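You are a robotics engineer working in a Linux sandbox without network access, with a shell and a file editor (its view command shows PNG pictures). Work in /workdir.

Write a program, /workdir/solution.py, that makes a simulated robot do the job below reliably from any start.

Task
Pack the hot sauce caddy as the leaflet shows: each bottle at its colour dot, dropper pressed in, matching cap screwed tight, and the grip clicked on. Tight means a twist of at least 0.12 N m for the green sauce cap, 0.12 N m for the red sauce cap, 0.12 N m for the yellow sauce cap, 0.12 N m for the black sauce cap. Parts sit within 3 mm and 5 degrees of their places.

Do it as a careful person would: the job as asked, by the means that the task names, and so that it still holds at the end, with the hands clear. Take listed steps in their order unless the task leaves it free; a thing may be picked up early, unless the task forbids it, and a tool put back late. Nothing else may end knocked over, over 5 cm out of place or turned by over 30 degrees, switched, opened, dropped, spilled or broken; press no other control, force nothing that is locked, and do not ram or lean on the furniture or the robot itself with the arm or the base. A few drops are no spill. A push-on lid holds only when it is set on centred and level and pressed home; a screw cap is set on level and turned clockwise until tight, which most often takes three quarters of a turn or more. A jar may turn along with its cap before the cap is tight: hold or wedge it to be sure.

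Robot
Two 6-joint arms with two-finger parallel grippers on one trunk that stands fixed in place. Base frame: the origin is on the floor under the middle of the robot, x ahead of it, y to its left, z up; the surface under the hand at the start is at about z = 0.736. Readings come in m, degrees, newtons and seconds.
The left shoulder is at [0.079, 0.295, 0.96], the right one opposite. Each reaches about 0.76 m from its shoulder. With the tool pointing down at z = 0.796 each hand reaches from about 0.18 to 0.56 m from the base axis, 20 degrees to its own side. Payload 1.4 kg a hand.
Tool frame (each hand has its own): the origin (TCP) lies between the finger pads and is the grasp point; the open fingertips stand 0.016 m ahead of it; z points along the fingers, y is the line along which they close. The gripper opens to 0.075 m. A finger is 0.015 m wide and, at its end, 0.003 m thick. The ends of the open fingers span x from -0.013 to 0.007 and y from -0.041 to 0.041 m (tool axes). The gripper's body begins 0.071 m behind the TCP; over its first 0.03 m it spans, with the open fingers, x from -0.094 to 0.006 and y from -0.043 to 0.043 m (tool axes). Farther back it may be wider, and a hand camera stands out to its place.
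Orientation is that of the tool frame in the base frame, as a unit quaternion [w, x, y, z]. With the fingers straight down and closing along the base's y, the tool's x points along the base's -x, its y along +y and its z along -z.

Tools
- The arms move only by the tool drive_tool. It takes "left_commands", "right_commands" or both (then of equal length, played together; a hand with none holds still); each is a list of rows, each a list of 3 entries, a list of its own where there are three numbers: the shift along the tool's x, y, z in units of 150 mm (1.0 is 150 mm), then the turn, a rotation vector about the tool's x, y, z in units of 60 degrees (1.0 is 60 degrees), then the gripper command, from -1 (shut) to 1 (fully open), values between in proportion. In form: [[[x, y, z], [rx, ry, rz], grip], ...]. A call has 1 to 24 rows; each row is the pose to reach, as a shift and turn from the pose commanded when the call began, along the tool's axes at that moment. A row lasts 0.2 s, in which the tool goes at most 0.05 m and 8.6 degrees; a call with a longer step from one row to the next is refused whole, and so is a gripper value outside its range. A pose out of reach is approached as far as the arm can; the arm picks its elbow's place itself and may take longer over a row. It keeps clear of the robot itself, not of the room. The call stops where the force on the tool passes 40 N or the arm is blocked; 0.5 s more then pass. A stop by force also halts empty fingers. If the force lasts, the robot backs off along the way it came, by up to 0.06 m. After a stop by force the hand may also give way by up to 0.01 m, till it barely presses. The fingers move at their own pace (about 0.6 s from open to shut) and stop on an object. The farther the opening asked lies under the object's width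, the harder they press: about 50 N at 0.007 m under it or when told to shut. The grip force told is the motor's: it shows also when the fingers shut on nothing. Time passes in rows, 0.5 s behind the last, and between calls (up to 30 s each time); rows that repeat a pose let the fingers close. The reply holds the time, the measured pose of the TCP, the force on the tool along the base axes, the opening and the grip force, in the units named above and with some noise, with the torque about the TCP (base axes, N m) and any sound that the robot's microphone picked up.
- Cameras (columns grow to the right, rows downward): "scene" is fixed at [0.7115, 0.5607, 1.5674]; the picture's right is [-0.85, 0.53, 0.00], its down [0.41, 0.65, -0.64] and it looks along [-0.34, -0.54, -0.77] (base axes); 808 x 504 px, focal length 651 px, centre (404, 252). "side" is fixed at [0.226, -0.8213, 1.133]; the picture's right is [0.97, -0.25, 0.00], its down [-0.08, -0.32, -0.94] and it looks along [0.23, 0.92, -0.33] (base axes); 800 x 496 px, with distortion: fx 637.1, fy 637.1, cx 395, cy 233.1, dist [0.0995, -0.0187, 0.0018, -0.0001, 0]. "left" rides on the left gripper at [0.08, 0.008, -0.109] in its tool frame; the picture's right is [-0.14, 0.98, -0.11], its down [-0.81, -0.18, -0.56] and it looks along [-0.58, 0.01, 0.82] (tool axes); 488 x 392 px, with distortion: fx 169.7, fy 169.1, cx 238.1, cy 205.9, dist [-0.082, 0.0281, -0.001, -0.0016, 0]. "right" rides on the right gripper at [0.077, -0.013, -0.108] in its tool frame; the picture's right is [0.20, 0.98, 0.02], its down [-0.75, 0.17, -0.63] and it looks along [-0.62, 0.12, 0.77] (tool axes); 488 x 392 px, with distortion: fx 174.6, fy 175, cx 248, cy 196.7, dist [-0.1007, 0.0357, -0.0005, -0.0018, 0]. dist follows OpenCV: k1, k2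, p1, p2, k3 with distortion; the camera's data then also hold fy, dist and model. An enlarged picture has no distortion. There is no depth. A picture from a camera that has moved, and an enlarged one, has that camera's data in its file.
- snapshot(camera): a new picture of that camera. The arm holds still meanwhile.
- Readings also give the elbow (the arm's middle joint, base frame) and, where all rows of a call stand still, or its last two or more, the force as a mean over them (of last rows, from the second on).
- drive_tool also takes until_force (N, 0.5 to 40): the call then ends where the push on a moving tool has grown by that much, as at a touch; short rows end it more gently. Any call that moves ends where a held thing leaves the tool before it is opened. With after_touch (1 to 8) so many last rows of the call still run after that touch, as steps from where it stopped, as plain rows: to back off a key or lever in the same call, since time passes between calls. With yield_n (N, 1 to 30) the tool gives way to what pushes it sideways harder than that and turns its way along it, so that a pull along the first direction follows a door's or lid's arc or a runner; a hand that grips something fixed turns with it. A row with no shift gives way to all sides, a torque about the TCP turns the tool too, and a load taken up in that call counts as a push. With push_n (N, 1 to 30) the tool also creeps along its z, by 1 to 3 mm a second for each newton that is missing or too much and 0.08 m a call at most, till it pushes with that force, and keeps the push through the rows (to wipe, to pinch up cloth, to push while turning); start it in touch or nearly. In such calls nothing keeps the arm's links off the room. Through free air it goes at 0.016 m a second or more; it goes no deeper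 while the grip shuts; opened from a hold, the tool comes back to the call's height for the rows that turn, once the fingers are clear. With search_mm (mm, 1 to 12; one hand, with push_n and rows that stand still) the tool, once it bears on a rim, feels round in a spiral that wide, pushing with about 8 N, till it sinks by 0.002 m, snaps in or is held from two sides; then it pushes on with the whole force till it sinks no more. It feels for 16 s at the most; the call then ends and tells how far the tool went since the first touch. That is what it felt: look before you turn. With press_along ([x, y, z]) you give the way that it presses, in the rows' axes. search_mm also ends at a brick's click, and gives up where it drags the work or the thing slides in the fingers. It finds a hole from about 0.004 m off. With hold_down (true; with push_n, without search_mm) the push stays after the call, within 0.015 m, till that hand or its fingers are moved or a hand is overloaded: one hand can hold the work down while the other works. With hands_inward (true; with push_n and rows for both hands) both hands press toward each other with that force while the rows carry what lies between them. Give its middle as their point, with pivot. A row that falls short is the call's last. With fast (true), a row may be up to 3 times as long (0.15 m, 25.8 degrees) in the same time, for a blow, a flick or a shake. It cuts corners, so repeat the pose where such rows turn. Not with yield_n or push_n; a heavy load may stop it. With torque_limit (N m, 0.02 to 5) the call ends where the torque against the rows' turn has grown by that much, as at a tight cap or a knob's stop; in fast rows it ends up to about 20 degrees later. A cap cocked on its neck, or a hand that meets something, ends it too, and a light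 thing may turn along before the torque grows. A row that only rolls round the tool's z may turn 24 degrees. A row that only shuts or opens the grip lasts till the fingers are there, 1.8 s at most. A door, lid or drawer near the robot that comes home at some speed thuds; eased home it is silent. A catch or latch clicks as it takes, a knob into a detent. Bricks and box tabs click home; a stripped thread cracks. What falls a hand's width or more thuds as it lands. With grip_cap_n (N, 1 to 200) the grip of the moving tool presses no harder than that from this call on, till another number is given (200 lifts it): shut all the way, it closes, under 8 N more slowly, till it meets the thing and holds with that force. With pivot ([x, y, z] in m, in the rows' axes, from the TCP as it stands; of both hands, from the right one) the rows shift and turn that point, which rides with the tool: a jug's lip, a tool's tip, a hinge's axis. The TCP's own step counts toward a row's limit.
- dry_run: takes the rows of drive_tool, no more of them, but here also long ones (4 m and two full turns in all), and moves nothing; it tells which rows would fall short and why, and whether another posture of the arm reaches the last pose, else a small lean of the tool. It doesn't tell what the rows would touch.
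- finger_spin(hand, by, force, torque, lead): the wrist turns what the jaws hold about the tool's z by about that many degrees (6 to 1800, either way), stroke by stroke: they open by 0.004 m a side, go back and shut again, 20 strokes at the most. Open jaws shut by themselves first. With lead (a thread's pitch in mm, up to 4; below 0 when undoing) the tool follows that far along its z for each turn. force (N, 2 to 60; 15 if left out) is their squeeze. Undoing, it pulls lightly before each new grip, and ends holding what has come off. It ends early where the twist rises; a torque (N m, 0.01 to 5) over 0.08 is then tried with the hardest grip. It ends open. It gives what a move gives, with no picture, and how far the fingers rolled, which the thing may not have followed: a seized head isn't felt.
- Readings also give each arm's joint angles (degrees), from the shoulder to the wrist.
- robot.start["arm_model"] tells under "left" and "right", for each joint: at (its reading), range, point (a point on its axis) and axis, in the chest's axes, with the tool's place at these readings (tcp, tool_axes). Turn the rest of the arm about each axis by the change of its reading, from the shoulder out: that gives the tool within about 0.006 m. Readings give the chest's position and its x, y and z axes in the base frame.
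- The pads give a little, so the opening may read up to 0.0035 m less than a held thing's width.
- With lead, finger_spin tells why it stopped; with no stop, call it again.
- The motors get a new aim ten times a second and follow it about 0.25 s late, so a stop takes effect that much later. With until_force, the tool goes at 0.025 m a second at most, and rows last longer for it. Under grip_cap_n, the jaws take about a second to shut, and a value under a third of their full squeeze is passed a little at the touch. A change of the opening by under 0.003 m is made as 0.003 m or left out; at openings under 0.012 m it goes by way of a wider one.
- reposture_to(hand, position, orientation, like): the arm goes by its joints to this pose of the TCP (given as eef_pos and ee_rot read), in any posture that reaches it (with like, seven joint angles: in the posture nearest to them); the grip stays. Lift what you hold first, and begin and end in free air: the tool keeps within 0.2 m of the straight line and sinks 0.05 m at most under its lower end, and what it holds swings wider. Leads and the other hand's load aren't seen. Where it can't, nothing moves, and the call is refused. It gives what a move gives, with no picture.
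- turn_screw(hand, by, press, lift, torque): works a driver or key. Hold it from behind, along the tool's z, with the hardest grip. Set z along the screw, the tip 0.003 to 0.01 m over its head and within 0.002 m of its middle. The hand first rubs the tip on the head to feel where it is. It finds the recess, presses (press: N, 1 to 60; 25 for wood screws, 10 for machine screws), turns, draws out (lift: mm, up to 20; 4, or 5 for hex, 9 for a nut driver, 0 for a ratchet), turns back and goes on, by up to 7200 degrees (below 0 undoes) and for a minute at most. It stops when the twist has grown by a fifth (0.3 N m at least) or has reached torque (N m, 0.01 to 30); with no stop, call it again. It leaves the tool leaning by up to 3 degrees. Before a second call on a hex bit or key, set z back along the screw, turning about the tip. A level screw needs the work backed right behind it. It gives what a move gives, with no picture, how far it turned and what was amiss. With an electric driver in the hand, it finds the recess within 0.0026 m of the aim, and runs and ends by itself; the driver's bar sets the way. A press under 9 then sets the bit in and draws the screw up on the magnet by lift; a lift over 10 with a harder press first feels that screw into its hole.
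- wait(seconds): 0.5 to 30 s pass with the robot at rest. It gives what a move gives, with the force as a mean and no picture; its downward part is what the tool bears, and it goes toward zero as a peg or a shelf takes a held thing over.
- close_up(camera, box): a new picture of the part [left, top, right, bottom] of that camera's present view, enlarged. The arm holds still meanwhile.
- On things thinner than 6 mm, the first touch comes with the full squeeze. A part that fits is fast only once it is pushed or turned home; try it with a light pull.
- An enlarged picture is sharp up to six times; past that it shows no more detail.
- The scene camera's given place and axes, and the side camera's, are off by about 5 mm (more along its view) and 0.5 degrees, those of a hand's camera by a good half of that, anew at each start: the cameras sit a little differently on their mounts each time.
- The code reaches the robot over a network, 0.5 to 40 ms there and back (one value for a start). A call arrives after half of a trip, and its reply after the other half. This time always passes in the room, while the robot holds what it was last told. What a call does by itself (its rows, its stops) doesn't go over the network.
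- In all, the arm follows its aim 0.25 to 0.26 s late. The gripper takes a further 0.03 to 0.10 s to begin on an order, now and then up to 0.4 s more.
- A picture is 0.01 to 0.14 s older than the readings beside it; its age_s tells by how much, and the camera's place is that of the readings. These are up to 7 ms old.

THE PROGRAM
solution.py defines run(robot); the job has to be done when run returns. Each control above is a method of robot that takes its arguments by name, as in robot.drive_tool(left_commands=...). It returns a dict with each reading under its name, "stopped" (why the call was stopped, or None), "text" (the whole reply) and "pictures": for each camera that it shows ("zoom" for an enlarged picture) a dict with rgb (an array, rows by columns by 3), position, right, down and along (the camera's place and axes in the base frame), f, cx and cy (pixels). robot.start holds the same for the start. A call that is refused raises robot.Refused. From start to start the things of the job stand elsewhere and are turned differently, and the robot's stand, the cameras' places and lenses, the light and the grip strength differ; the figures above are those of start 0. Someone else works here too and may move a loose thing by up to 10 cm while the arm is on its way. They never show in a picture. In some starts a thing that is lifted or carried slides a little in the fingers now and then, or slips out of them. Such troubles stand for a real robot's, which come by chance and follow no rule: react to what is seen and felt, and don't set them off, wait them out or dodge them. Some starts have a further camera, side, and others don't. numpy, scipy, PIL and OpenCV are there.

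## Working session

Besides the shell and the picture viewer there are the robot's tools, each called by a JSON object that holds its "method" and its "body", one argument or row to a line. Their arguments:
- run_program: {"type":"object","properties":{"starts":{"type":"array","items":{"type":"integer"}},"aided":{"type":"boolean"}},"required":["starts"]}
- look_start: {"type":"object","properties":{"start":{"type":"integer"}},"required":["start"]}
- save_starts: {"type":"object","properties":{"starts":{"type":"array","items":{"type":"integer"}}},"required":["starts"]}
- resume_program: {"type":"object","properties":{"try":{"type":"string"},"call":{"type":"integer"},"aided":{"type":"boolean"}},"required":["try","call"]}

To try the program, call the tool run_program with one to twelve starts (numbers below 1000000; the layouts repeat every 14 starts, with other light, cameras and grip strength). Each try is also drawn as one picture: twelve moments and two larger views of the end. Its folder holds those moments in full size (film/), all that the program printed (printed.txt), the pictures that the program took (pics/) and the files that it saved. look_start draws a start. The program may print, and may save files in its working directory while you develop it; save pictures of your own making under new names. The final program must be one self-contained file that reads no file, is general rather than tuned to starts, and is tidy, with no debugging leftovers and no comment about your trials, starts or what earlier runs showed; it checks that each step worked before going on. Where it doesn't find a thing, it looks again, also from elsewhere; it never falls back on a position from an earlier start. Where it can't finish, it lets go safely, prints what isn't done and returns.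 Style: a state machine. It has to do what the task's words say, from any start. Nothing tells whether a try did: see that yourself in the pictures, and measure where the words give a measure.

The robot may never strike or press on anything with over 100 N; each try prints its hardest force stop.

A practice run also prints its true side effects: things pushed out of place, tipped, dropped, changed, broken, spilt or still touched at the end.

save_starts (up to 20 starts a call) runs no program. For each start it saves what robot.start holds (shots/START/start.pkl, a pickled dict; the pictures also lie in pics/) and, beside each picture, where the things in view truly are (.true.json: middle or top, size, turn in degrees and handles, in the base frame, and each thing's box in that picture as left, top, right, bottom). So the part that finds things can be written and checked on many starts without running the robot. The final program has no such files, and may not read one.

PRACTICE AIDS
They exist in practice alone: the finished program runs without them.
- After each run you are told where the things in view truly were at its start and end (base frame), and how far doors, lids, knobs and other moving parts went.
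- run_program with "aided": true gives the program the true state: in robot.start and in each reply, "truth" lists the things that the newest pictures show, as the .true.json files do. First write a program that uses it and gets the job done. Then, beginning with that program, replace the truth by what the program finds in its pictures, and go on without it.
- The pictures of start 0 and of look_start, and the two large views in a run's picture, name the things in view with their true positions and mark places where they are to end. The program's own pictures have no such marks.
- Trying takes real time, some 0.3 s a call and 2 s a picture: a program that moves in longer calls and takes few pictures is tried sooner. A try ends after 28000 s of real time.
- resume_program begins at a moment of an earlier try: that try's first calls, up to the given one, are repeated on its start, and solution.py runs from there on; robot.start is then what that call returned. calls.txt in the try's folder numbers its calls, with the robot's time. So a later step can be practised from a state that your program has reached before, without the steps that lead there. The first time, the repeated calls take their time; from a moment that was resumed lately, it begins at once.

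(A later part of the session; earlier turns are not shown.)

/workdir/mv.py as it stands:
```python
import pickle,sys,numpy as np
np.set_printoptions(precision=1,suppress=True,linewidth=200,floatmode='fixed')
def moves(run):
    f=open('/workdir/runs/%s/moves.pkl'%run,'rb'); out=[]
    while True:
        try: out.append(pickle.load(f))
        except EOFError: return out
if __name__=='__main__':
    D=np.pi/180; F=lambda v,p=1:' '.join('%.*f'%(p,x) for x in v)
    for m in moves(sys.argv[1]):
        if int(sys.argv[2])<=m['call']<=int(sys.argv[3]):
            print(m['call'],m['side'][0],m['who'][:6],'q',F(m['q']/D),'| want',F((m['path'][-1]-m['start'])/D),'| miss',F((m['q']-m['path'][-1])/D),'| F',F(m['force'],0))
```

```bash
cd /workdir && cat src/30_kit.py; cat L; grep -n "TROUBLE\|LOST" runs/041_start22/log.txt | head -40
```

```text
# ---------------------------------------------------------------- the kit (mm at its nominal size)

COLOURS = ("green", "red", "yellow", "black")
CELLS = ((-1, -1), (1, -1), (-1, 1), (1, 1))
FLOOR, RIM, DOT_X, DOT_Y = 7.0, 54.6, 30.5, 27.5
MOUTH, SCREWED_DOWN, HEAD_TOP, BOARD_TOP = 138.0, 124.0, 176.0, 10.0
DOTS = np.vstack([6 * circle(6) + (DOT_X, DOT_Y, FLOOR + 0.3), 4 * circle(3) @ rot(0, np.pi / 2) + (34, 60.3, 35)]) * MM


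def mirrored(half):
    return half + [(-x, z) for x, z in half[::-1]]


def caddy_shape():
    x, y, inner_x, inner_y, groove, half_slot = 66, 60, 58.1, 52.1, 3.9, 3.4
    shape = Shape(5).plate(mirrored([(x, 0), (x, RIM)]), 2 * y).solid(corners((-x, x), (-y, y), (0, FLOOR)))
    for u in (-1, 1):
        shape.solid(corners((u * x, u * (inner_x + groove)), (-y, y), (0, RIM)))
        shape.solid(corners((-x, x), (u * y, u * (inner_y + groove)), (0, RIM)))
    wall = [(inner_x + groove, 0), (inner_x + groove, half_slot), (inner_x, half_slot), (inner_x, inner_y),
            (half_slot, inner_y), (half_slot, inner_y + groove), (0, inner_y + groove)]
    for cell in CELLS:
        m = np.array([*cell, 1])
        shape.solid(m * corners((inner_x, x), (half_slot, y), (0, RIM)))
        shape.solid(m * corners((half_slot, x), (inner_y, y), (0, RIM)))
        for z in (FLOOR, RIM):
            shape.line(*[m * (*p, z) for p in wall])
        for p in wall[2:5]:
            shape.line(m * (*p, FLOOR), m * (*p, RIM))
        shape.ring(11.9, m * (DOT_X, DOT_Y, FLOOR + 0.1))
        shape.ring(8.8, m * (34, y + 0.1, 35), rot(0, np.pi / 2))
    return shape


def low_divider_shape():
    faces = (-2.95, 2.95)
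    shape = Shape(3).plate(mirrored([(55.3, 0), (55.3, 45.6), (3.7, 45.6), (3.7, 22)]), 5.9)
    for u in (-1, 1):
        shape.solid(corners((u * 55.3, u * 3.7), faces, (0, 45.6)))
    return shape.solid(corners((-55.3, 55.3), faces, (0, 22)))


def tall_divider_shape():
    faces = (-2.95, 2.95)
    outline = [(3.6, 23.8), (3.6, 0), (61.3, 0), (61.3, 49.7), (24.8, 150), (24.8, HEAD_TOP)]
    shape = Shape(4).plate(mirrored(outline), 5.9)
    for u in (-1, 1):
        shape.solid(corners((u * 61.3, u * 3.6), faces, (0, 49.7)))
    shape.solid([(x, y, z) for x, z in mirrored([(61.3, 23.8)] + outline[3:5]) for y in faces])
    return shape.solid(corners((-24.8, 24.8), faces, (49.7, HEAD_TOP)))


def grip_shape():
    return Shape(3).block(83.6, 21.6, 23.4)


def bottle_shape():
    shape = Shape(3).lathe([(20.9, 0), (21.4, 5), (21.6, 18)]).lathe([(22.2, 18), (22.2, 58)])
    shape.lathe([(21.7, 58), (21.7, 73), (19.8, 84), (12.6, 104)]).lathe([(12.6, 104), (10.6, 114.3)])
    shape.lathe([(10.5, 118), (10.5, MOUTH)], outlined=False)
    return shape.rings((21.1, 0.9), (22.2, 18), (22.2, 24.3), (22.2, 51.7), (22.2, 58), (10.6, 114.3))


def cap_shape():
    profile = [(13.9, 0), (13.9, 27.8), (12.15, 29.9)]
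    return Shape(1.5).lathe(profile).rings(*profile, (11.5, 0))


def dropper_shape():
    shape = Shape(1.2).lathe([(5.4, 0), (6.9, 2.5), (6.9, 5.8)]).lathe([(10.2, 5.8), (10.2, 8.8)])
    shape.lathe([(6.4, 8.8), (6.4, 16), (4.9, 17.5)])
    return shape.rings((10.2, 5.8), (10.2, 8.8), (6.4, 16), (1.4, 17.5))


def board_shape():
    return Shape(8).block(268, 218, BOARD_TOP)


def parts_board_shape():
    shape = Shape(6).block(268, 208, BOARD_TOP)
    for x in (24, 40, 92, 108):
        shape.block(7.6, 86, 15.5, (x, BOARD_TOP))
    for y in (-75, -25, 25, 75):
        for radius in (7.2, 11):
            shape.ring(radius, (-101, y, BOARD_TOP + 8))
        shape.solid(np.vstack([10.8 * circle(12) + (-101, y, BOARD_TOP + z) for z in (0, 8)]))
    return shape


def leaflet_shape():
    sheet = [(0, -208, 0), (0, 208, 0), (152, 208, 264), (152, -208, 264)]
    return Shape(12, scaled=False).line(*sheet, sheet[0]).solid(np.vstack([sheet, np.add(sheet, (8, 0, 0))]))


# ---------------------------------------------------------------- the robot (mm; the hand in the tool's axes)

def trunk_shape():
    return Shape(50, scaled=False).solid(corners((-100, 168), (-470, 470), (700, 878)))


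def finger_shape(u):
    """One finger, from its inner face outward."""
    m = np.array([1, u, 1])
    tip, middle = corners((7, -6), (0, 3), (16,)), corners((7.5, -33), (0, 7), (-12,))
    root = corners((9, -62), (0, 20), (-40,))
    shape = Shape(2, scaled=False).solid(m * np.vstack([tip, middle])).solid(m * np.vstack([middle, root]))
    return shape.solid(m * corners((9, -93), (0, 26), (-39, -68)))


def fingers_outline(gap):
    """The edges of the fingers that their own camera sees against the room."""
    shape = Shape(2, scaled=False).solid(corners((8, -94), (-45, 45), (-62, -90)))
    for edge in ([(7.1, 2, 11.2), (7.6, 6.35, -14.9), (9.5, 18.9, -47.7)],
                 [(4, 0.2, 15.6), (-6.05, -0.2, 14.15), (-29.1, 0.4, -12.3)]):
        for u in (-1, 1):
            shape.line(*[(x, u * (y + gap / 2), z) for x, y, z in edge])
    return shape


def palm_shape():
    shape = Shape(3, scaled=False).solid(corners((7, -94), (-44, 44), (-64, -89)))
    shape.solid(np.vstack([30 * circle(12) + (-44, 0, z) for z in (-85, -215)]))
    return shape.solid(corners((-65, -90), (-16, 16), (-85, -116)))


def wrist_shape():
    """The motors behind the hand, which don't roll with it; about the axis of the roll."""
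    shape = Shape(3, scaled=False).solid(corners((-32, 32), (-34, 34), (-205, -275)))
    return shape.solid(np.vstack([33 * circle(12)[:, ::-1] + (x, 0, z) for x in (-25, -88) for z in (-177, -187)]))


def camera_shape(mount):
    """The hand camera on its stalk."""
    box = corners((-13, 13), (-13, 13), (-4, -28)) @ mount[:3, :3].T + mount[:3, 3] / MM
    section = corners((0,), (-8, 8), (-8, 8))
    stalk = np.vstack([section + box.mean(0), section + (-40, 0, box.mean(0)[2])])
    return Shape(3, scaled=False).solid(box).solid(stalk)


# ---------------------------------------------------------------- how each kind of part rests and is held

DOWN = np.diag([-1.0, 1.0, -1.0])
PAD = np.array([0.5, 0, 10]) * MM
FINGERTIP = np.array([(7.1, 0, 11.2), (4, 0, 15.6), (0, 0, 16), (-6, 0, 14.2)])
SLANTS = np.array([-30, -20, -10, 0, 10, 20, 30, 38, 45, 52]) * DEG


class Grasp:
    """The fingertips' place on a part (mm), the tool's slant about the closing axis, and the width held."""

    def __init__(self, point, slant, width, turn=0.0, cost=0.0, rest=np.eye(3)):
        self.point, self.slant, self.width = rest.T @ point * MM, slant, width * MM
        self.R, self.cost = rest.T @ rot(2, turn) @ DOWN @ rot(1, -slant), cost

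    def tool(self, scale):
        return pose(self.R, self.point * scale - self.R @ PAD)


def from_above(x, y, lowest, width, turn=0.0, cost=0.0, slants=SLANTS, rest=np.eye(3)):
    """Grasps whose fingertips reach down to a given height on the part, as it is turned when it rests."""
    return [Grasp((x, y, lowest + ((FINGERTIP - PAD / MM) @ [np.sin(s), 0, np.cos(s)]).max()), s, width, turn,
                  cost + 1.2 * (s - 0.15) ** 2, rest) for s in slants]


def edgewise(xs, height, lowest):
    """Grasps across the height of a part that lies on its side."""
    return [grasp for x in xs for turn in (0, np.pi)
            for grasp in from_above(x, -height / 2, lowest, height, turn, 2, SLANTS[1:], lying(90, 0))]


def from_aside(z, width, depth, turn=0.0, cost=2.0):
    """Grasps across a part's axis, for one that doesn't stand upright."""
    return [Grasp(rot(2, turn) @ [depth * np.sin(s), 0, z], s, width, turn, cost)
            for s in np.arange(-180, 180, 10) * DEG]


def lying(tilt, axis=1):
    return rot(axis, tilt * DEG)


class Kind:
    """A shape with its symmetric turns about z, and the ways it can be held and can rest.

    It is searched for in steps of its grain; its core is some points inside it that show its tint.
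    If it is hollow, its mouth is some points in the opening and some on the rim round it.
    """

    def __init__(self, name, shape, turns, grain, tint, core, weight=0.0, grasps=(), rests=(), mouth=()):
        self.name, self.shape, self.weight, self.grasps, self.mouth = name, shape, weight, grasps, mouth
        self.grain, self.tint, self.core = grain * MM, tint, corners(*core) * MM
        self.round, self.turns = turns > 2, pose(rot(2, np.arange(turns) * 2 * np.pi / turns))
        self.cloud, self.height = shape.cloud(max(12 * MM, shape.radius / 9)), shape.vertices[:, 2].max()
        self.rests, self.small, self.rise = [np.eye(3), *rests], shape.radius < 0.03, 0.015 if self.round else 0.024

    def resting(self, R, scale, middle):
        """The pose, turned by R, that has a middle point over the origin and the lowest point level with it."""
        p = -R @ middle
        p[2] = -(self.shape.vertices @ R[2]).min()
        return pose(R, p * scale)


CADDY = Kind("caddy", caddy_shape(), 2, 8, "dark wood", ((-45, 0, 45), (-40, 0, 40), (25,)), 2.6,
             [g for x in (-40, -20, 20, 40) for g in from_above(x, 56, 24, 7.9, 0, abs(x) / 100)
              + from_above(x, -56, 24, 7.9, 0, abs(x) / 100)
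              + from_above(62, x * 0.85, 24, 7.9, np.pi / 2, abs(x) / 100)
              + from_above(-62, x * 0.85, 24, 7.9, np.pi / 2, abs(x) / 100)])
LOW_DIVIDER = Kind("low divider", low_divider_shape(), 2, 4.5, "pale wood", ((-40, -20, 20, 40), (0,), (33,)), 0.2,
                   [g for x, z in ((17, 23), (32, 25), (47, 28)) for u in (-1, 1)
                    for g in from_above(u * x, 0, z, 5.9, 0, (x - 17) / 60, np.r_[-38 * DEG, SLANTS, 58 * DEG])]
                   + edgewise((-18, 18), 45.6, -2), [lying(90, 0), lying(90)])
TALL_DIVIDER = Kind("tall divider", tall_divider_shape(), 2, 5.5, "pale wood", ((-15, 15), (0,), (60, 150)), 0.7,
                    from_above(0, 0, 140, 5.9) + from_above(0, 0, 152, 49.6, np.pi / 2, 0.6)
                    + from_aside(163, 49.6, -4, np.pi / 2), [lying(90, 0)])
GRIP = Kind("grip", grip_shape(), 2, 5, "dark wood", ((-33, -11, 11, 33), (-5, 5), (14,)), 0.3,
            from_above(0, 0, 5, 21.6) + from_aside(12, 21.6, 0) + edgewise((0,), 23.4, -6),
            [lying(90, 0), lying(90), lying(180)], [corners(range(-20, 21, 5), y, (0,)) for y in ((0,), (-7, 7))])
BOTTLE = Kind("bottle", bottle_shape(), 24, 5.5, None, ((-7, 7), (-7, 7), (78, 98)), 2.2,
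              from_above(0, 0, 118, 22.4, slants=np.r_[SLANTS, 60 * DEG, 68 * DEG]) + from_aside(66, 42.7, 6),
              [lying(91)])
SHOULDER_GRASPS = [Grasp((-2, 0, 109), -s * DEG, 28.5) for s in (84, 80, 75, 68, 60, 52)]
CAPPED_GRASPS = from_above(0, 0, SCREWED_DOWN + 12, 27.8)
CAP_GRASPS = from_above(0, 0, 15, 27.8, slants=np.array([0, 7, 14, 21, 28, 36, 44]) * DEG)
CAP = Kind("cap", cap_shape(), 24, 3.5, None, ((-7, 7), (-7, 7), (8, 23)), 0.05,
           from_above(0, 0, 12, 27.8) + from_aside(17, 27.8, 1), [lying(90), lying(180)],
           [8 * circle(12), 12.7 * circle(24)])
DROPPER = Kind("dropper", dropper_shape(), 24, 2.5, "white", ((-4, 4), (-4, 4), (8, 14)), 0.02,
               from_above(0, 0, 10.2, 12.8) + from_aside(7.3, 20.4, -1), [lying(50), lying(122), lying(180)])
BOARD = Kind("board", board_shape(), 2, 10, "pale wood", ((-110, 0, 110), (-85, 85), (9,)))
PARTS_BOARD = Kind("parts board", parts_board_shape(), 1, 10, "pale wood", ((-120, 0, 120), (-90, 90), (9,)))
LEAFLET = Kind("leaflet", leaflet_shape(), 1, 16, "white", ((0,), (-200, -100, 0, 100, 200), (0,)))
LEAFLET.core = np.vstack([LEAFLET.core + share * np.array([0.152, 0, 0.264]) for share in (0.05, 0.35, 0.85)])
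GROUNDED = (CADDY, BOARD, PARTS_BOARD, LEAFLET)


# The height (mm) and turn (degrees) of a seat on its base, how deep the part enters it (mm), how closely it
# is lined up for that (mm), how hard the fingers that hold it may press (N), and whether it clicks home.
Fitting = namedtuple("Fitting", "height turn depth play force clicks")
FITTINGS = {LOW_DIVIDER: Fitting(FLOOR, 90, RIM - FLOOR, 0.45, 8, False),
            TALL_DIVIDER: Fitting(FLOOR, 0, RIM - FLOOR, 0.45, 8, False),
            BOTTLE: Fitting(FLOOR, 0, RIM - FLOOR, 0.8, 0, False),
            DROPPER: Fitting(MOUTH - 5.8, 0, 5.8, 0.5, 18, True),
            CAP: Fitting(130, 0, 11, 0.5, 4, False),
            GRIP: Fitting(HEAD_TOP - 11.5, 0, 11.5, 0.4, 33, True)}


class Part(Body):
    """A thing on the table, in a hand or fitted to its base."""

    def __init__(self, kind, frame, colour=None, base=None):
        super().__init__(kind.shape, frame)
        self.kind, self.colour, self.base, self.misses = kind, colour, base, 0
        self.place = np.array([0, 0, self.fitting.height if self.fitting else 0.0])
        self.found = self.entered = self.fitted = self.clicked = self.tight = False

    def __str__(self):
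        return f"{self.colour} {self.kind.name}" if self.colour else self.kind.name

    @property
    def fitting(self):
        return FITTINGS.get(self.kind)

    @property
    def known(self):
        return self.found and (not self.entered or self.base.known)

    @property
    def done(self):
        return self.tight if self.kind is CAP else self.fitted and self.base is not None

    def rides_on(self, parts):
        """Whether the part is one of some parts, or sits on one of them."""
        return self in parts or (self.entered and self.base.rides_on(parts))

    @property
    def seat(self):
        """The pose that the part is to have on its base."""
        return self.base.pose @ pose(rot(2, self.fitting.turn * DEG), self.place * MM * self.scale)

    @property
    def releases(self):
        """The heights over its seat at which the part may be let go; the low divider slides home by itself."""
        return np.array([0, 0.012, 0.022] if self.kind is LOW_DIVIDER and not self.entered else [0]) * self.scale

    @property
    def depth(self):
        return self.fitting.depth * MM * self.scale

    @property
    def play(self):
        """How far the part may shift unseen where it rests."""
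        if not self.entered:
            return spread(1.5, 0.05, 0.03, 1) if self.kind in GROUNDED else spread(2, 0.3, 0.2, 2)
        return {BOTTLE: spread(1.5, 0.1, 0.1, 0), TALL_DIVIDER: spread(0.3, 0.1, 0.6, 0.2)}.get(
            self.kind, spread(0.1, 0.1, 0.1, 0.1))

    def spot(self):
        """The place under the part's middle on which it rests."""
        points = apply(self.sized, self.kind.cloud)
        return np.r_[points[:, :2].mean(0), points[:, 2].min()]

    def misfit(self):
        """How far the part is from its seat: sideways, upward and in tilt."""
        T = inv(self.seat) @ self.pose
        return SimpleNamespace(aside=norm(T[:2, 3]), above=T[2, 3], tilt=tilt_of(T))

    def in_seat(self):
        """Whether the part has at least begun to enter its seat."""
        misfit = self.misfit()
        return misfit.aside < 8 * MM and -0.012 < misfit.above < self.depth and misfit.tilt < 12 * DEG
#!/bin/bash
# L run from to [width] [-f]
awk -v a=$2 -v b=$3 '{n=substr($1,2)+0} n>=a&&n<=b' /workdir/runs/$1/log.txt | { [ "$5" = -f ] && grep -v "settle\|route" || grep -v "  fit\|settle\|route\|candidate"; } | sed 's/  */ /g;s/\[ /[/g' | cut -c1-${4:-150}
592:[1190] TROUBLE TIGHTEN something holds the right hand back
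601:[1202] TROUBLE RECOVER the left arm was stopped: stopped in row 13 (left hand): the held thing left the tool; the commanded pose is now the measured one
679:[1402] TROUBLE TIGHTEN the right arm was stopped: out of reach
683:[1404] TROUBLE RECOVER the right arm was stopped: out of reach
766:[1639] TROUBLE CAPS the yellow cap isn't where it was
831:[1783] TROUBLE CAPS the yellow cap doesn't enter its seat
951:[2050] TROUBLE CAPS the green cap isn't in sight
964:[2098] TROUBLE CAPS the green cap isn't in sight
977:[2146] TROUBLE CAPS the green cap isn't in sight
990:[2194] TROUBLE CAPS the green cap isn't in sight
1003:[2239] TROUBLE CAPS the green cap isn't in sight
1016:[2289] TROUBLE CAPS the green cap isn't in sight
1028:[2335] TROUBLE CAPS the green cap isn't in sight
1041:[2383] TROUBLE CAPS the green cap isn't in sight
1054:[2428] TROUBLE CAPS the green cap has been tried too often
```

```bash
cd /workdir && ./L 041_start22 1120 1204 220 -f | tail -60; python mv.py 041_start22 1170 1203
```

```text
[1120] fit green cap x2 12 #488 le 0.92/0.3 d0.8 #489 ri 0.95/0.8 d0.1 #490 sc 0.94/0.6 d0.9
[1120] held green cap [370.4 91.7 780.4] yaw -5.9 tilt 0.8 | true [369.0 90.0 780.0] yaw -169.0 tilt 0 [0.0 0.1 -0.0] [-0.1 -0.1 0.1]
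[1123] fit dropper x2 0 #491 le 0.90/0.8 d1.0
[1124] fit green bottle x2 7 #492 le 0.93/0.6 d1.1
[1127] fit green cap x2 4 #493 le 0.92/0.6 d1.7 #494 ri 0.95/0.8 d1.1 #495 sc !0.54/0.6 d1.6
[1127] line_up 8.33 green cap [419.0 -1.2 919.6] yaw -0.3 tilt 0.7 | true [416.0 -3.0 920.0] yaw -163.0 tilt 0 || green bottle [419.2 -7.9 816.3] yaw -0.2 tilt 0.6 | true [417.0 -10.0 816.0] yaw 93.0 tilt 0
[1132] fit dropper x2 0 
[1133] fit green bottle x2 1 #496 le 0.93/0.6 d0.3
[1136] fit green cap x2 9 #497 le 0.91/0.5 d1.1 #498 ri 0.93/0.5 d0.6 #499 sc !0.48/0.5 d1.1
[1136] line_up 1.00 green cap [420.3 -7.1 904.0] yaw -0.2 tilt 1.2 | true [417.0 -9.0 904.0] yaw -163.0 tilt 0 || green bottle [419.0 -7.8 816.3] yaw -0.2 tilt 0.5 | true [417.0 -10.0 816.0] yaw 93.0 tilt 0
[1139] peck 0 [-0.0 -0.4 7.8] t[1.1 1.2] of 10.9 [-1.5 -1.3 0.4]
[1142] press 4 [-3.5 -2.6 -2.2] t[0.7 0.6] [1.8 1.4 3.5] []
[1142] down [-3.5 -2.6 -2.2] t[0.7 0.6] [1.8 1.4 3.5]
[1146] fit dropper x2 0 
[1147] fit green bottle x2 8 #500 le 0.92/0.6 d4.0
[1149] fit green cap x2 20 #501 le 0.95/0.9 d4.3 #502 ri 0.89/0.4 d4.8
[1149] inserted [0.5 -0.7 -1.9] t[0.5 0.4] green cap [416.4 -10.5 889.8] yaw -0.2 tilt 0.8 | true [414.0 -12.0 890.0] yaw -163.0 tilt 0 || green bottle [415.4 -9.5 816.4] yaw -0.2 tilt 0.4 | true [414.0 -12.0 816.0] yaw 
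[1149] judge green cap True [0.5 -0.7 -1.9] t[0.5 0.4]
[1149] STATE CAPS t 992 cpu 65 mb 447
[1150] TEXT every row is in reach
[1151] TEXT every row is in reach
[1152] TEXT every row is in reach
[1152] screwing green cap right cost 7.4 slant 14 stroke 55
[1158] fit green cap x2 11 #503 le !0.28/1.0 d3.5 #504 ri 0.92/0.5 d5.3 #505 sc !0.15/0.5 d3.5
[1159] fit green bottle x2 22 #506 le 0.93/0.8 d5.7
[1163] grasp green bottle [414.2 -9.1 816.2] yaw -0.2 tilt 0.6 | true [415.0 -13.0 816.0] yaw 93.0 tilt 1 gap 24.1 of 28.2
[1167] fit green cap x2 0 #507 le !0.24/1.0 d0.0 #508 ri !0.19/0.8 d0.0 #509 sc !0.37/0.4 d0.0
[1169] fit green bottle x2 3 #510 le 0.71/0.3 d1.1
[1184] fit green cap x2 52 #511 le 0.91/0.8 d4.8 #512 ri 0.90/0.7 d5.7 #513 sc 0.93/0.3 d5.8
[1188] regain right [0.0 0.0 0.0 0.0 0.0 0.0]
[1190] TROUBLE TIGHTEN something holds the right hand back
[1190] STATE RECOVER t 1045 cpu 68 mb 447
[1191] regain right [0.0 0.0 0.0 0.0 0.0 0.0]
[1197] regain left [-0.1 0.2 -0.3 0.6 -0.1 -0.4]
[1202] STOPPED stopped in row 13 (left hand): the held thing left the tool; the commanded pose is now the measured one
[1202] TEXT heard: thud, thud, thud
[1202] TEXT stopped in row 13 (left hand): the held thing left the tool; the commanded pose is now the measured one
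[1202] TROUBLE RECOVER the left arm was stopped: stopped in row 13 (left hand): the held thing left the tool; the commanded pose is now the measured one
[1202] STATE RECOVER t 1068 cpu 68 mb 447
[1203] TEXT heard: thud
[1204] regain right [0.0 0.0 0.0 0.0 0.0 0.0]
1170 r settle q 39.6 41.7 57.0 74.5 78.2 -67.1 | want -0.5 -0.3 3.7 -3.6 -0.4 -0.2 | miss -0.0 0.2 -0.8 0.6 -0.0 -0.1 | F 3 3 1
1171 r settle q 39.7 41.8 57.5 74.2 78.2 -66.6 | want 0.0 0.4 0.0 0.0 0.0 0.6 | miss 0.0 -0.3 0.5 -0.3 0.0 -0.0 | F -2 -1 0
1172 r glide q 40.1 40.0 62.1 70.4 78.6 -66.7 | want 0.4 -0.3 5.0 -4.9 0.2 -0.4 | miss 0.0 -1.4 -0.5 1.2 0.2 0.3 | F 2 2 5
1173 r settle q 39.8 40.2 62.1 70.2 78.5 -66.8 | want -0.3 1.5 0.5 -1.2 -0.3 -0.3 | miss -0.0 -1.3 -0.4 0.9 0.2 0.2 | F -1 0 8
1174 r settle q 39.9 40.2 62.2 69.8 78.4 -66.7 | want 0.0 1.3 0.4 -0.9 -0.2 -0.2 | miss 0.1 -1.3 -0.4 0.5 0.2 0.3 | F 0 -0 9
1175 r settle q 39.9 40.2 62.2 69.8 78.4 -67.0 | want 0.0 1.3 0.4 -0.5 -0.2 -0.3 | miss -0.0 -1.3 -0.3 0.5 0.1 -0.0 | F -2 0 11
1176 r settle q 39.9 40.3 62.2 69.8 78.5 -66.9 | want 0.0 1.3 0.3 -0.5 -0.1 0.0 | miss 0.1 -1.3 -0.3 0.5 0.2 0.1 | F -2 -1 11
1177 r screw q 39.8 37.2 67.7 56.2 87.7 -12.4 | want -0.2 -1.4 5.1 -10.5 10.2 54.6 | miss 0.0 -1.6 0.3 -3.0 -1.0 -0.1 | F 3 4 5
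1181 r screw q 40.3 40.8 61.1 70.7 79.4 -66.8 | want 0.3 4.4 -5.2 13.1 -9.4 -54.7 | miss 0.2 -0.7 -1.4 1.4 1.2 0.2 | F -3 -3 5
1185 r settle q 39.3 41.3 60.3 71.0 77.9 -67.4 | want -1.0 1.9 -0.2 -0.9 -1.3 -0.7 | miss -0.0 -1.4 -0.6 1.1 -0.3 0.1 | F -5 -3 7
1186 r settle q 39.4 41.3 60.5 70.6 78.2 -67.4 | want 0.0 1.4 0.6 -1.1 0.4 -0.1 | miss 0.0 -1.4 -0.4 0.8 -0.1 0.0 | F -2 -1 14
1187 r settle q 39.4 41.3 60.5 70.6 78.2 -67.4 | want 0.0 1.4 0.4 -0.8 0.1 -0.0 | miss -0.0 -1.4 -0.4 0.7 -0.1 0.0 | F -3 -0 13
1188 r settle q 39.4 41.3 60.5 70.6 78.2 -67.4 | want 0.0 1.4 0.4 -0.7 0.1 -0.0 | miss -0.0 -1.4 -0.4 0.7 -0.1 0.0 | F -3 0 12
1189 r settle q 39.4 41.3 60.5 70.6 78.2 -67.6 | want 0.0 1.4 0.4 -0.7 0.1 -0.0 | miss -0.0 -1.4 -0.4 0.7 -0.1 -0.1 | F -3 -1 11
1190 r settle q 39.4 41.2 60.6 70.3 78.2 -66.8 | want 0.0 1.4 0.4 -0.7 0.1 0.2 | miss -0.0 -1.5 -0.3 0.5 -0.1 0.5 | F -1 0 14
1192 r let_go q 39.4 41.1 60.5 70.3 78.1 -66.7 | want 0.0 0.0 0.0 0.0 0.0 0.0 | miss -0.1 -0.1 -0.1 0.0 -0.1 0.0 | F -1 -1 6
1194 r glide q 39.6 41.9 56.8 74.3 78.1 -66.6 | want 0.2 0.3 -5.0 4.8 0.0 0.0 | miss 0.0 0.5 1.3 -0.8 -0.0 0.1 | F -4 -3 -1
1195 r let_go q 39.5 43.9 49.8 80.6 78.1 -66.7 | want 0.0 1.1 -7.5 6.5 -0.0 0.0 | miss -0.1 1.0 0.6 -0.2 -0.0 -0.1 | F -4 -3 -2
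1196 r travel q -7.1 -4.5 79.1 70.4 76.1 -31.9 | want -46.7 -48.2 28.1 -9.3 -1.7 34.5 | miss 0.1 -0.3 1.2 -0.8 -0.3 0.2 | F 2 -0 3
1198 l let_go q 18.3 75.4 56.9 83.7 9.4 59.8 | want 0.0 0.0 0.0 0.0 0.0 0.0 | miss -0.0 0.0 -0.1 -0.0 -0.0 -0.0 | F -1 1 2
1200 l glide q 18.2 72.8 57.3 86.7 9.9 59.7 | want 0.0 -2.9 0.8 1.9 -0.0 0.1 | miss -0.0 0.3 -0.3 0.9 0.5 -0.3 | F 4 0 -2
1201 l let_go q 18.6 74.4 51.8 84.9 7.5 43.6 | want 0.2 2.0 -6.6 -0.1 -3.7 -17.2 | miss 0.2 -0.4 1.1 -1.7 1.3 1.1 | F -4 0 1
```

```bash
cd /workdir && cat src/20_vision.py
```

```text
# ---------------------------------------------------------------- estimation

class Frame:
    """An uncertain pose in a parent frame; the estimator holds six errors for it."""

    def __init__(self, estimator, parent=None, T=np.eye(4), sigma=np.zeros(6)):
        self.estimator, self.slots = estimator, estimator.add(self, 6)
        self.place(parent, T, sigma)

    def place(self, parent, T, sigma):
        self.parent, self.T = parent, np.array(T)
        self.estimator.reset(self.slots, sigma)

    def loosen(self, sigma):
        self.estimator.P[self.slots, self.slots] += np.diag(np.square(sigma))

    def local(self):
        x = self.estimator.x[self.slots]
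        return pose(to_matrix(x[3:]) @ self.T[:3, :3], self.T[:3, 3] + x[:3]) if x.any() else self.T

    def world(self):
        return self.parent.world() @ self.local() if self.parent else self.local()

    def absorb(self):
        self.T = self.local()

    def twist(self):
        """How the frame moves in the world (about the world's origin) with each error."""
        M = self.parent.twist() if self.parent else np.zeros((6, len(self.estimator.x)))
        R = self.parent.world()[:3, :3] if self.parent else np.eye(3)
        own = np.kron(np.eye(2), R)
        own[:3, 3:] = cross_matrix(self.world()[:3, 3]) @ R
        M[:, self.slots] += own
        return M


def spread(xy, z, tilt, yaw):
    """A frame's six standard deviations, from mm and degrees."""
    return np.array([xy * MM, xy * MM, z * MM, tilt * DEG, tilt * DEG, yaw * DEG])


class Estimator:
    """A Kalman filter over the errors of all frames and the kit's size.

    x is the estimate being tried; it is drawn toward the kept one, whose covariance is P.
    """

    def __init__(self):
        self.x, self.kept, self.P = np.zeros(1), np.zeros(1), np.array([[0.06 ** 2]])
        self.size, self.members = 1.0, []

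    @property
    def scale(self):
        return self.size * np.exp(self.x[0])

    def add(self, member, count):
        self.members.append(member)
        self.restore((np.pad(self.x, (0, count)), np.pad(self.P, (0, count))))
        return slice(len(self.x) - count, len(self.x))

    def reset(self, slots, sigma):
        self.fade(slots, 0, sigma)

    def fade(self, slots, keep, sigma):
        self.P[slots, :] *= keep
        self.P[:, slots] *= keep
        self.P[slots, slots] += np.diag(np.square(sigma)) * (1 - keep ** 2)

    def solve(self, H, g):
        """One Gauss-Newton step on measurements with information H and pull g."""
        used = np.flatnonzero(np.diag(H) > 1e-6)
        H = H[np.ix_(used, used)]
        damping = inv(np.eye(len(used)) + H @ self.P[np.ix_(used, used)])
        pull = damping @ (g[used] + H @ (self.x - self.kept)[used])
        self.x = self.kept + self.P[:, used] @ pull
        self.surprise, self.gain = pull @ (self.x - self.kept)[used], (damping @ H, used)

    def outcome(self):
        """The state that the last step has led to."""
        gain, used = self.gain
        P = self.P - self.P[:, used] @ gain @ self.P[used]
        return self.x, (P + P.T) / 2

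    def state(self):
        return self.kept, self.P

    def restore(self, state):
        self.kept, self.P = state
        self.x = self.kept

    def commit(self):
        for member in self.members:
            member.absorb()
        self.size = self.scale
        self.restore((np.zeros(len(self.x)), self.P))


class Body:
    """A shape in a frame."""

    def __init__(self, shape, frame, offset=np.eye(4)):
        self.shape, self.frame, self.offset = shape, frame, offset

    @property
    def scale(self):
        return self.frame.estimator.scale if self.shape.scaled else 1.0

    @property
    def pose(self):
        return self.frame.world() @ self.offset

    @property
    def sized(self):
        return self.pose * [self.scale, self.scale, self.scale, 1]

    @property
    def centre(self):
        return apply(self.sized, [self.shape.centre])[0]

    @property
    def radius(self):
        return self.shape.radius * self.scale

    def hides(self, points, eye, grow):
        hidden = np.zeros(len(points), bool)
        sized = self.sized
        centre = apply(sized, [self.shape.centre])[0]
        near = norm(np.cross(unit(points - eye), centre - eye)) < self.radius + 2 * abs(grow)
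        if near.any():
            local = apply(inv(sized), np.vstack([points[near], eye]))
            hidden[near] = self.shape.hides(local[:-1], local[-1], grow)
        return hidden


# ---------------------------------------------------------------- pictures

def camera_pose(picture):
    u, _, vt = np.linalg.svd(np.column_stack([picture["right"], picture["down"], picture["along"]]))
    return pose(u @ vt, picture["position"])


# For each tint, the mean and the spread of log(red/green), log(green/blue) and log(brightness).
TINTS = {"green": ((-0.28, 0.8, 4.65), (0.2, 0.32, 0.5)), "red": ((1.08, 0.25, 4.6), (0.3, 0.45, 0.55)),
         "yellow": ((0.28, 1.3, 5.15), (0.16, 0.45, 0.4)), "black": ((0.2, 0.17, 4.1), (0.22, 0.24, 0.4)),
         "white": ((0.04, 0.07, 5.35), (0.1, 0.11, 0.42)), "dark wood": ((0.38, 0.36, 4.5), (0.15, 0.22, 0.38)),
         "pale wood": ((0.2, 0.38, 5.1), (0.14, 0.2, 0.45))}


def likeness(rgb, tint):
    """How much colours look like a tint, from 0 to 1."""
    mean, sigma = np.float32(TINTS[tint])
    ratios = np.log(np.float32(rgb) + 15) @ np.float32([[1, 0, 0.5], [-1, 1, 0.5], [0, -1, 0]])
    return np.exp(-0.5 * np.sum(((ratios - mean) / sigma) ** 2, -1))


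class View:
    """A picture without distortion, and the frame of the camera that took it."""

    BINS = 12

    def __init__(self, picture, frame):
        self.frame, self.rgb, self.f = frame, np.ascontiguousarray(picture["rgb"]), picture["f"]
        self.centre = np.array([picture["cx"], picture["cy"]]) - 0.5
        if picture.get("dist") is not None:
            K = np.array([[self.f, 0, self.centre[0]], [0, self.f, self.centre[1]], [0, 0, 1]])
            lens = K.copy()
            lens[1, 1] = picture["fy"]
            self.rgb = cv2.undistort(self.rgb, lens, np.array(picture["dist"], float), None, K)
        self.size = np.array(self.rgb.shape[1::-1])
        self._ridges, self._tints = {}, {}

    @cached_property
    def tone(self):
        return cv2.GaussianBlur(22 * np.sqrt(self.rgb.astype(np.float32) + 12), (0, 0), 0.8)

    @property
    def eye(self):
        return self.frame.world()[:3, 3]

    def project(self, points, T=None):
        """Pixels and depths of world points."""
        local = apply(inv(self.frame.world() if T is None else T), points)
        depth = np.maximum(local[..., 2], 1e-3)
        return self.f * local[..., :2] / depth[..., None] + self.centre, depth

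    def inside(self, pixels, margin=3):
        return ((pixels >= margin) & (pixels < self.size - 1 - margin)).all(-1)

    def shows(self, pixels):
        """Whether each of a grid of pixels is on the picture, of which a wide view may leave parts blank."""
        return cv2.remap(self.rgb, pixels, None, cv2.INTER_NEAREST).max(-1) > 6

    def steps(self, pixels, normals, reach):
        """Offsets and strengths of the sharp changes of colour along each normal."""
        k = np.arange(-reach - 4, reach + 5)
        across = np.array([-2.0, 0, 2.0])[:, None, None, None] * (normals[:, ::-1] * [1, -1])[:, None]
        grid = (pixels[:, None] + k[:, None] * normals[:, None] + across).astype(np.float32)
        colours = cv2.remap(self.tone, grid.reshape(-1, len(k), 2), None, cv2.INTER_LINEAR,
                            borderMode=cv2.BORDER_REPLICATE).reshape(3, -1, len(k), 3).mean(0)
        slope = norm(colours[:, 2:] - colours[:, :-2]) / 2
        before, here, after = slope[:, 2:-4], slope[:, 3:-3], slope[:, 4:-2]
        strength = here - np.minimum(slope[:, :-6], slope[:, 6:])
        strength[(here < before) | (here <= after)] = 0
        fraction = (after - before) / np.maximum(2 * (2 * here - before - after), 1e-6)
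        return k[4:-4] + np.clip(fraction, -0.5, 0.5), strength

    @staticmethod
    def shrunken(picture, shrink):
        return cv2.resize(picture, None, fx=1 / shrink, fy=1 / shrink, interpolation=cv2.INTER_AREA)

    def ridges(self, shrink):
        """For each direction, how much every pixel of a shrunken picture is an edge across it, in percent."""
        if shrink not in self._ridges:
            even = odd = 0
            for channel in cv2.split(self.shrunken(self.tone, shrink)):
                gx, gy = (cv2.Scharr(channel, cv2.CV_32F, *d, scale=1 / 32) for d in ((1, 0), (0, 1)))
                even, odd = even + gx * gx - gy * gy, odd + 2 * gx * gy
            power = np.hypot(even, odd) + 1e-6
            maps = self._ridges[shrink] = np.zeros((self.BINS, *np.add(power.shape, 2)), np.int8)
            for layer, a in zip(maps, np.arange(self.BINS) * 2 * np.pi / self.BINS):
                agreement = (even * np.float32(np.cos(a)) + odd * np.float32(np.sin(a))) / power
                response = np.clip(300 * agreement - 180, 0, 100) * power / (power + 40)
                layer[1:-1, 1:-1] = cv2.GaussianBlur(response, (0, 0), 0.7) - cv2.blur(response, (13, 13)) * 0.7
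        return self._ridges[shrink]

    def tinted(self, shrink, tint):
        """How much every pixel of a shrunken picture has a tint, in percent."""
        self._tints = {key: kept for key, kept in self._tints.items() if key[1] == tint}
        if (shrink, tint) not in self._tints:
            strips = np.array_split(self.shrunken(self.rgb, shrink), 16)
            self._tints[shrink, tint] = np.pad(np.vstack([np.int8(100 * likeness(s, tint)) for s in strips]), 1)[None]
        return self._tints[shrink, tint]

    def sample(self, maps, shrink, points, layers, shifts):
        """The mean of shrunken maps over each set of world points, under each shift of the points."""
        T, (height, width) = self.frame.world(), maps.shape[1:]
        lens = np.diag([self.f / shrink, self.f / shrink, 1])
        lens[2, :2] = (self.centre + 0.5) / shrink + 1
        points, shifts = (np.float32(np.moveaxis(p @ T[:3, :3] @ lens, -1, 0)).copy() for p in (points - T[:3, 3], shifts))
        means = np.zeros((points.shape[1], shifts.shape[1]), np.float32)
        starts = np.broadcast_to(np.int32(layers * height * width), points.shape[1:])
        count = 40000 // (points.shape[2] * shifts.shape[1]) + 1
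        for first in range(0, len(means), count):
            some = slice(first, first + count)
            x, y, depth = points[:, some, :, None] + shifts[:, None, None]
            depth = np.maximum(depth, 1e-3)
            cells = np.int32((x / depth).clip(0, width - 1)) + width * np.int32((y / depth).clip(0, height - 1))
            means[some] = maps.take(cells + starts[some, :, None]).sum(1, np.int16)
        return means / (100 * points.shape[2])

    def edge_score(self, pixels, normals, shifts, shrink):
        """The mean edge response of an outline under each shift, in shrunken pixels."""
        maps = self.ridges(shrink)
        bins = np.round(heading(normals) / np.pi * self.BINS).astype(int) % self.BINS
        cells = np.round((pixels + 0.5) / shrink + 0.5).astype(np.int32)
        x = np.clip(cells[:, 0] + shifts[:, :1], 0, maps.shape[2] - 1)
        y = np.clip(cells[:, 1] + shifts[:, 1:], 0, maps.shape[1] - 1)
        return maps[bins, y, x].mean(1) / 100


class Trace:
    """The edges of one body that one view should show, and the changes of colour near them."""

    def __init__(self, view, body, blockers=(), margin=3):
        self.view, self.body = view, body
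        eye, sized = view.eye, body.sized
        local_eye = apply(inv(sized), [eye])[0]
        points, tangents = body.shape.edges(local_eye)
        ids = np.flatnonzero(~body.shape.hides(points, local_eye, -0.12 * MM))
        whole = max(len(ids), 1)
        world = apply(sized, points)
        pixels, depth = view.project(world)
        run = view.project(world + 1e-4 * tangents @ sized[:3, :3].T)[0] - pixels
        self.length = norm(run) * depth / (1e-4 * view.f)
        ids = ids[view.inside(pixels[ids], margin) & (depth[ids] > 0.02) & (self.length[ids] > 0.15)]
        for other in blockers:
            if other is not body and len(ids):
                ids = ids[~other.hides(world[ids] + 3 * MM * unit(eye - world[ids]), eye, 0.7 * MM)]
        self.ids, self.share = ids, len(ids) / whole
        self.points, self.pixels, self.depth = points[ids], pixels[ids], depth[ids]
        self.normals = unit(run[ids, ::-1] * [1, -1])

    def search(self, reach):
        self.offsets, strength = self.view.steps(self.pixels, self.normals, reach)
        self.quality = np.where(strength > 1.2, strength / (np.abs(strength) + 7), 0)

    def motion(self):
        """How the estimator's errors move (six rows) and grow (one row) the body before the camera."""
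        M = np.pad(self.body.frame.twist() - self.view.frame.twist(), ((0, 1), (0, 0)))
        M[6, 0] = self.body.shape.scaled
        return M

    def flow(self):
        """The points' pixels and depths now, and how the pixels change with each row of the motion."""
        T, sized = self.view.frame.world(), self.body.sized
        world = apply(sized, self.points)
        pixels, depth = self.view.project(world, T)
        pull = self.view.f * T[:3, :2].T - (pixels - self.view.centre)[:, :, None] * T[:3, 2]
        pull /= depth[:, None, None]
        growth = pull @ (world - sized[:3, 3])[:, :, None]
        return pixels, depth, np.concatenate([pull, np.cross(world[:, None], pull), growth], -1)

    def equations(self, width):
        """Information and pull of the likeliest edges; merit tells how much of the outline is borne out."""
        pixels, depth, flow = self.flow()
        gaps = self.offsets - ((pixels - self.pixels) * self.normals).sum(1)[:, None]
        likelihood = self.quality * np.exp(-0.5 * (gaps / width) ** 2)
        best = np.arange(len(gaps)), likelihood.argmax(1)
        self.merit = np.mean(np.minimum(likelihood[best] / 0.35, 1)) - 0.12 * (1 - self.share)
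        weight = likelihood[best] / (0.5 ** 2 + (0.35 * MM * self.view.f / depth) ** 2) * min(1, 60 / len(gaps))
        J, M = np.einsum("ij,ijk->ik", self.normals, flow), self.motion()
        return M.T @ (J.T * weight @ J) @ M, M.T @ (J.T @ (weight * gaps[best]))

    def guesses(self, count=3):
        """The likeliest errors of the estimate, found by sliding the outline, and their coarseness in pixels."""
        estimator, M = self.body.frame.estimator, self.motion()
        values, vectors = np.linalg.eigh(M @ estimator.P @ M.T)
        roots, vectors = np.sqrt(values[values > 1e-13]), vectors[:, values > 1e-13]
        few = slice(None, None, len(self.ids) // 130 + 1)
        pixels, normals, flow = self.pixels[few], self.normals[few], self.flow()[2][few] @ (vectors * roots)
        drift = flow.mean(0)
        undo = np.linalg.pinv(drift)
        in_place = np.eye(len(roots)) - undo @ drift
        warp = np.sqrt(np.mean(np.sum((np.einsum("ij,ijk->ik", normals, flow) @ in_place) ** 2, 1)))
        reach, extent = 3.5 * norm(drift), norm(np.ptp(pixels, axis=0))
        if reach.max() < 3 and warp < 1:
            return []
        shrink = max(1, round(min(max(reach.max() / 22, warp / 2.5, extent / 160), extent / 30)))
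        xs, ys = (np.arange(-n, n + 1) for n in np.minimum(reach / shrink + 1, 45).astype(int))
        shifts = np.stack(np.meshgrid(xs, ys), -1).reshape(-1, 2).astype(np.int32)
        distance = np.sum(shifts @ inv(drift @ drift.T / shrink ** 2 + 0.3 * np.eye(2)) * shifts, 1)
        shifts, distance = shifts[distance < 14], distance[distance < 14]
        draws = int(np.clip(14 * (warp / shrink) ** 2, 1, 70))
        samples = np.random.default_rng(0).normal(size=(draws, len(roots))) @ in_place
        samples[0] = 0
        scores = np.array([self.view.edge_score(pixels + flow @ z, normals, shifts, shrink)
                           - 0.002 * (z @ z + distance) for z in samples])
        best, found = scores.max(0), []
        top, undo = best.max(), drift.T @ inv(drift @ drift.T + 0.1 * shrink ** 2 * np.eye(2))
        while len(found) < count and best.max() >= min(0.65 * top, top):
            k = best.argmax()
            z = samples[scores[:, k].argmax()] + undo @ shifts[k] * shrink
            found.append((estimator.kept + estimator.P @ M.T @ (vectors / roots) @ z, shrink))
            best[norm(shifts - shifts[k]) < 3] = -9
        return found


class Camera:
    """One of the robot's cameras, and the frame that tells where it truly is."""

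    def __init__(self, robot, name, frame):
        self.robot, self.name, self.frame = robot, name, frame
        picture = robot.start["pictures"][name]
        self.size = np.array(picture["rgb"].shape[1::-1])
        self.f, self.centre = picture["f"], np.array([picture["cx"], picture["cy"]])
        self.bulge = picture["dist"][:2] if picture.get("dist") is not None else (0, 0)

    def pixels(self, local):
        """Where points in the camera's axes show in its plain picture."""
        flat = local[..., :2] / np.maximum(local[..., 2:], 1e-6)
        r2 = np.minimum(np.sum(flat ** 2, -1), 3)[..., None]
        return self.f * flat * (1 + self.bulge[0] * r2 + self.bulge[1] * r2 ** 2) + self.centre

    def box_around(self, points, pad=0.0):
        """The part of the camera's view that holds the points, or None."""
        local = apply(inv(self.frame.world()), points)
        local = local[local[:, 2] > 0.3 * norm(local)]
        if not len(local):
            return None
        pixels = self.pixels(local)
        per_metre = self.f / local[:, 2].mean()
        low = np.clip(pixels.min(0) - pad * per_metre, 0, self.size)
        high = np.clip(pixels.max(0) + pad * per_metre, 0, self.size)
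        if (high - low).min() < 6:
            return None
        span = self.size * np.clip(((high - low) / self.size).max(), max(1 / 6, per_metre / 4500), 1)
        low = np.clip((low + high - span) / 2, 0, self.size - span)
        return [int(v) for v in (*low, *(low + span))]

    def shoot(self, box):
        return View(self.robot.close_up(camera=self.name, box=box)["pictures"]["zoom"], self.frame)

    def panorama(self, points):
        """One wide view of the points, joined from enlarged pictures; None if the camera sees few of them."""
        tiles, local = 2 if self.f > 0.5 * self.size[0] else 4, apply(inv(self.frame.world()), points)
        span, pixels = self.size / (0.9 * tiles + 0.1), self.pixels(local)
        local = local[((pixels > 0) & (pixels < self.size)).all(1)]
        if len(local) < 20:
            return None
        views = [self.shoot([int(v) for v in (*low, *(low + span))])
                 for low in itertools.product(*np.linspace(0, self.size - span, tiles).T)
                 if ((pixels > low) & (pixels < low + span)).all(1).any()]
        f = self.f * self.size[0] / span[0]
        flat = f * local[:, :2] / local[:, 2:]
        low, size = flat.min(0) - 20, np.ptp(flat, axis=0).astype(int) + 40
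        rgb = np.zeros((*size[::-1], 3), np.uint8)
        for view in views:
            M = np.column_stack([np.eye(2) * f / view.f, -view.centre * f / view.f - low])
            cv2.warpAffine(view.rgb, M, size.tolist(), rgb, cv2.INTER_LINEAR, cv2.BORDER_TRANSPARENT)
        return View({"rgb": rgb, "f": f, "cx": 0.5 - low[0], "cy": 0.5 - low[1]}, self.frame)
```

```bash
cd /workdir && cat m.py; ls runs/041_start22 runs/041_start22/fits | head -30; python m.py 041_start22 4 400 503 504 505 506 507 508 509 510 511 512 513; grep -n "grasp .* bottle" runs/041_start*/log.txt | grep "of 2[6-9]\.\|of 3" | sed 's/  */ /g' | awk -F'gap' '{print $2}' | tr '\n' ';'
```

```text
import sys,os
from dev_util import *
# m.py run cols width ids/files...
run,cols,w=sys.argv[1],int(sys.argv[2]),int(sys.argv[3]); ims=[]
d=(glob.glob(f'/workdir/runs/{run}') or [run])[0]
for f in sys.argv[4:]:
    i=rd(f'{d}/fits/{int(f):04d}.jpg' if f.isdigit() else f'{d}/{f}'); k=min(w/i.shape[1],.72*w/i.shape[0])
    ims.append(cv2.resize(i,None,fx=k,fy=k,interpolation=cv2.INTER_AREA if k<1 else cv2.INTER_CUBIC))
save('a.png',tile(ims,cols))
runs/041_start22:
calls.txt
ck
film
film.png
fits
log.txt
moves.pkl
pics
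printed.txt
solution.py

runs/041_start22/fits:
0001.jpg
0002.jpg
0003.jpg
0004.jpg
0005.jpg
0006.jpg
0007.jpg
0008.jpg
0009.jpg
0010.jpg
0011.jpg
0012.jpg
0013.jpg
0014.jpg
0015.jpg
0016.jpg
0017.jpg
 25.8 of 26.8; 25.2 of 26.1; 25.2 of 26.2; 25.2 of 26.2; 25.2 of 26.2; 25.2 of 26.2; 25.2 of 26.2; 27.0 of 26.8; 25.2 of 26.2; 26.6 of 26.8; 25.2 of 26.2; 25.2 of 26.2; 25.6 of 26.8; 26.5 of 27.4; 25.8 of 26.7; 26.7 of 27.4; 27.7 of 27.4; 26.0 of 26.7; 28.8 of 27.4; 27.3 of 27.4; 25.8 of 26.7; 26.5 of 27.4; 25.8 of 26.7; 25.6 of 26.7; 31.3 of 30.0; 31.6 of 30.1; 28.2 of 29.3; 28.2 of 29.3; 28.2 of 29.3; 28.2 of 29.3; 27.5 of 30.0; 28.2 of 29.3; 28.2 of 29.3; 31.6 of 30.0; 28.6 of 29.3; 28.6 of 29.3; 28.6 of 29.3; 27.5 of 30.0; 27.1 of 27.0; 25.3 of 26.3; 25.3 of 26.3; 27.3 of 27.0; 26.4 of 27.0; 27.8 of 27.0; 25.3 of 26.3; 25.3 of 26.3; 28.5 of 28.8; 27.3 of 28.1; 27.6 of 28.8; 27.3 of 28.1; 27.3 of 28.8; 27.3 of 28.1; 27.9 of 28.8; 28.5 of 28.2; 26.8 of 27.6; 26.7 of 27.6; 26.8 of 27.6; 24.1 of 28.2; 27.7 of 28.2; 28.9 of 28.2; 26.9 of 27.5; 27.2 of 28.2; 26.4 of 27.5; 38.4 of 39.4; 38.4 of 39.4; 23.9 of 26.3; 25.8 of 26.3; 26.6 of 26.3; 25.8 of 26.3; 28.3 of 27.5; 26.0 of 27.4; 25.8 of 26.8; 25.2 of 27.5; 26.0 of 26.8; 26.0 of 27.5; 25.8 of 26.8;
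```

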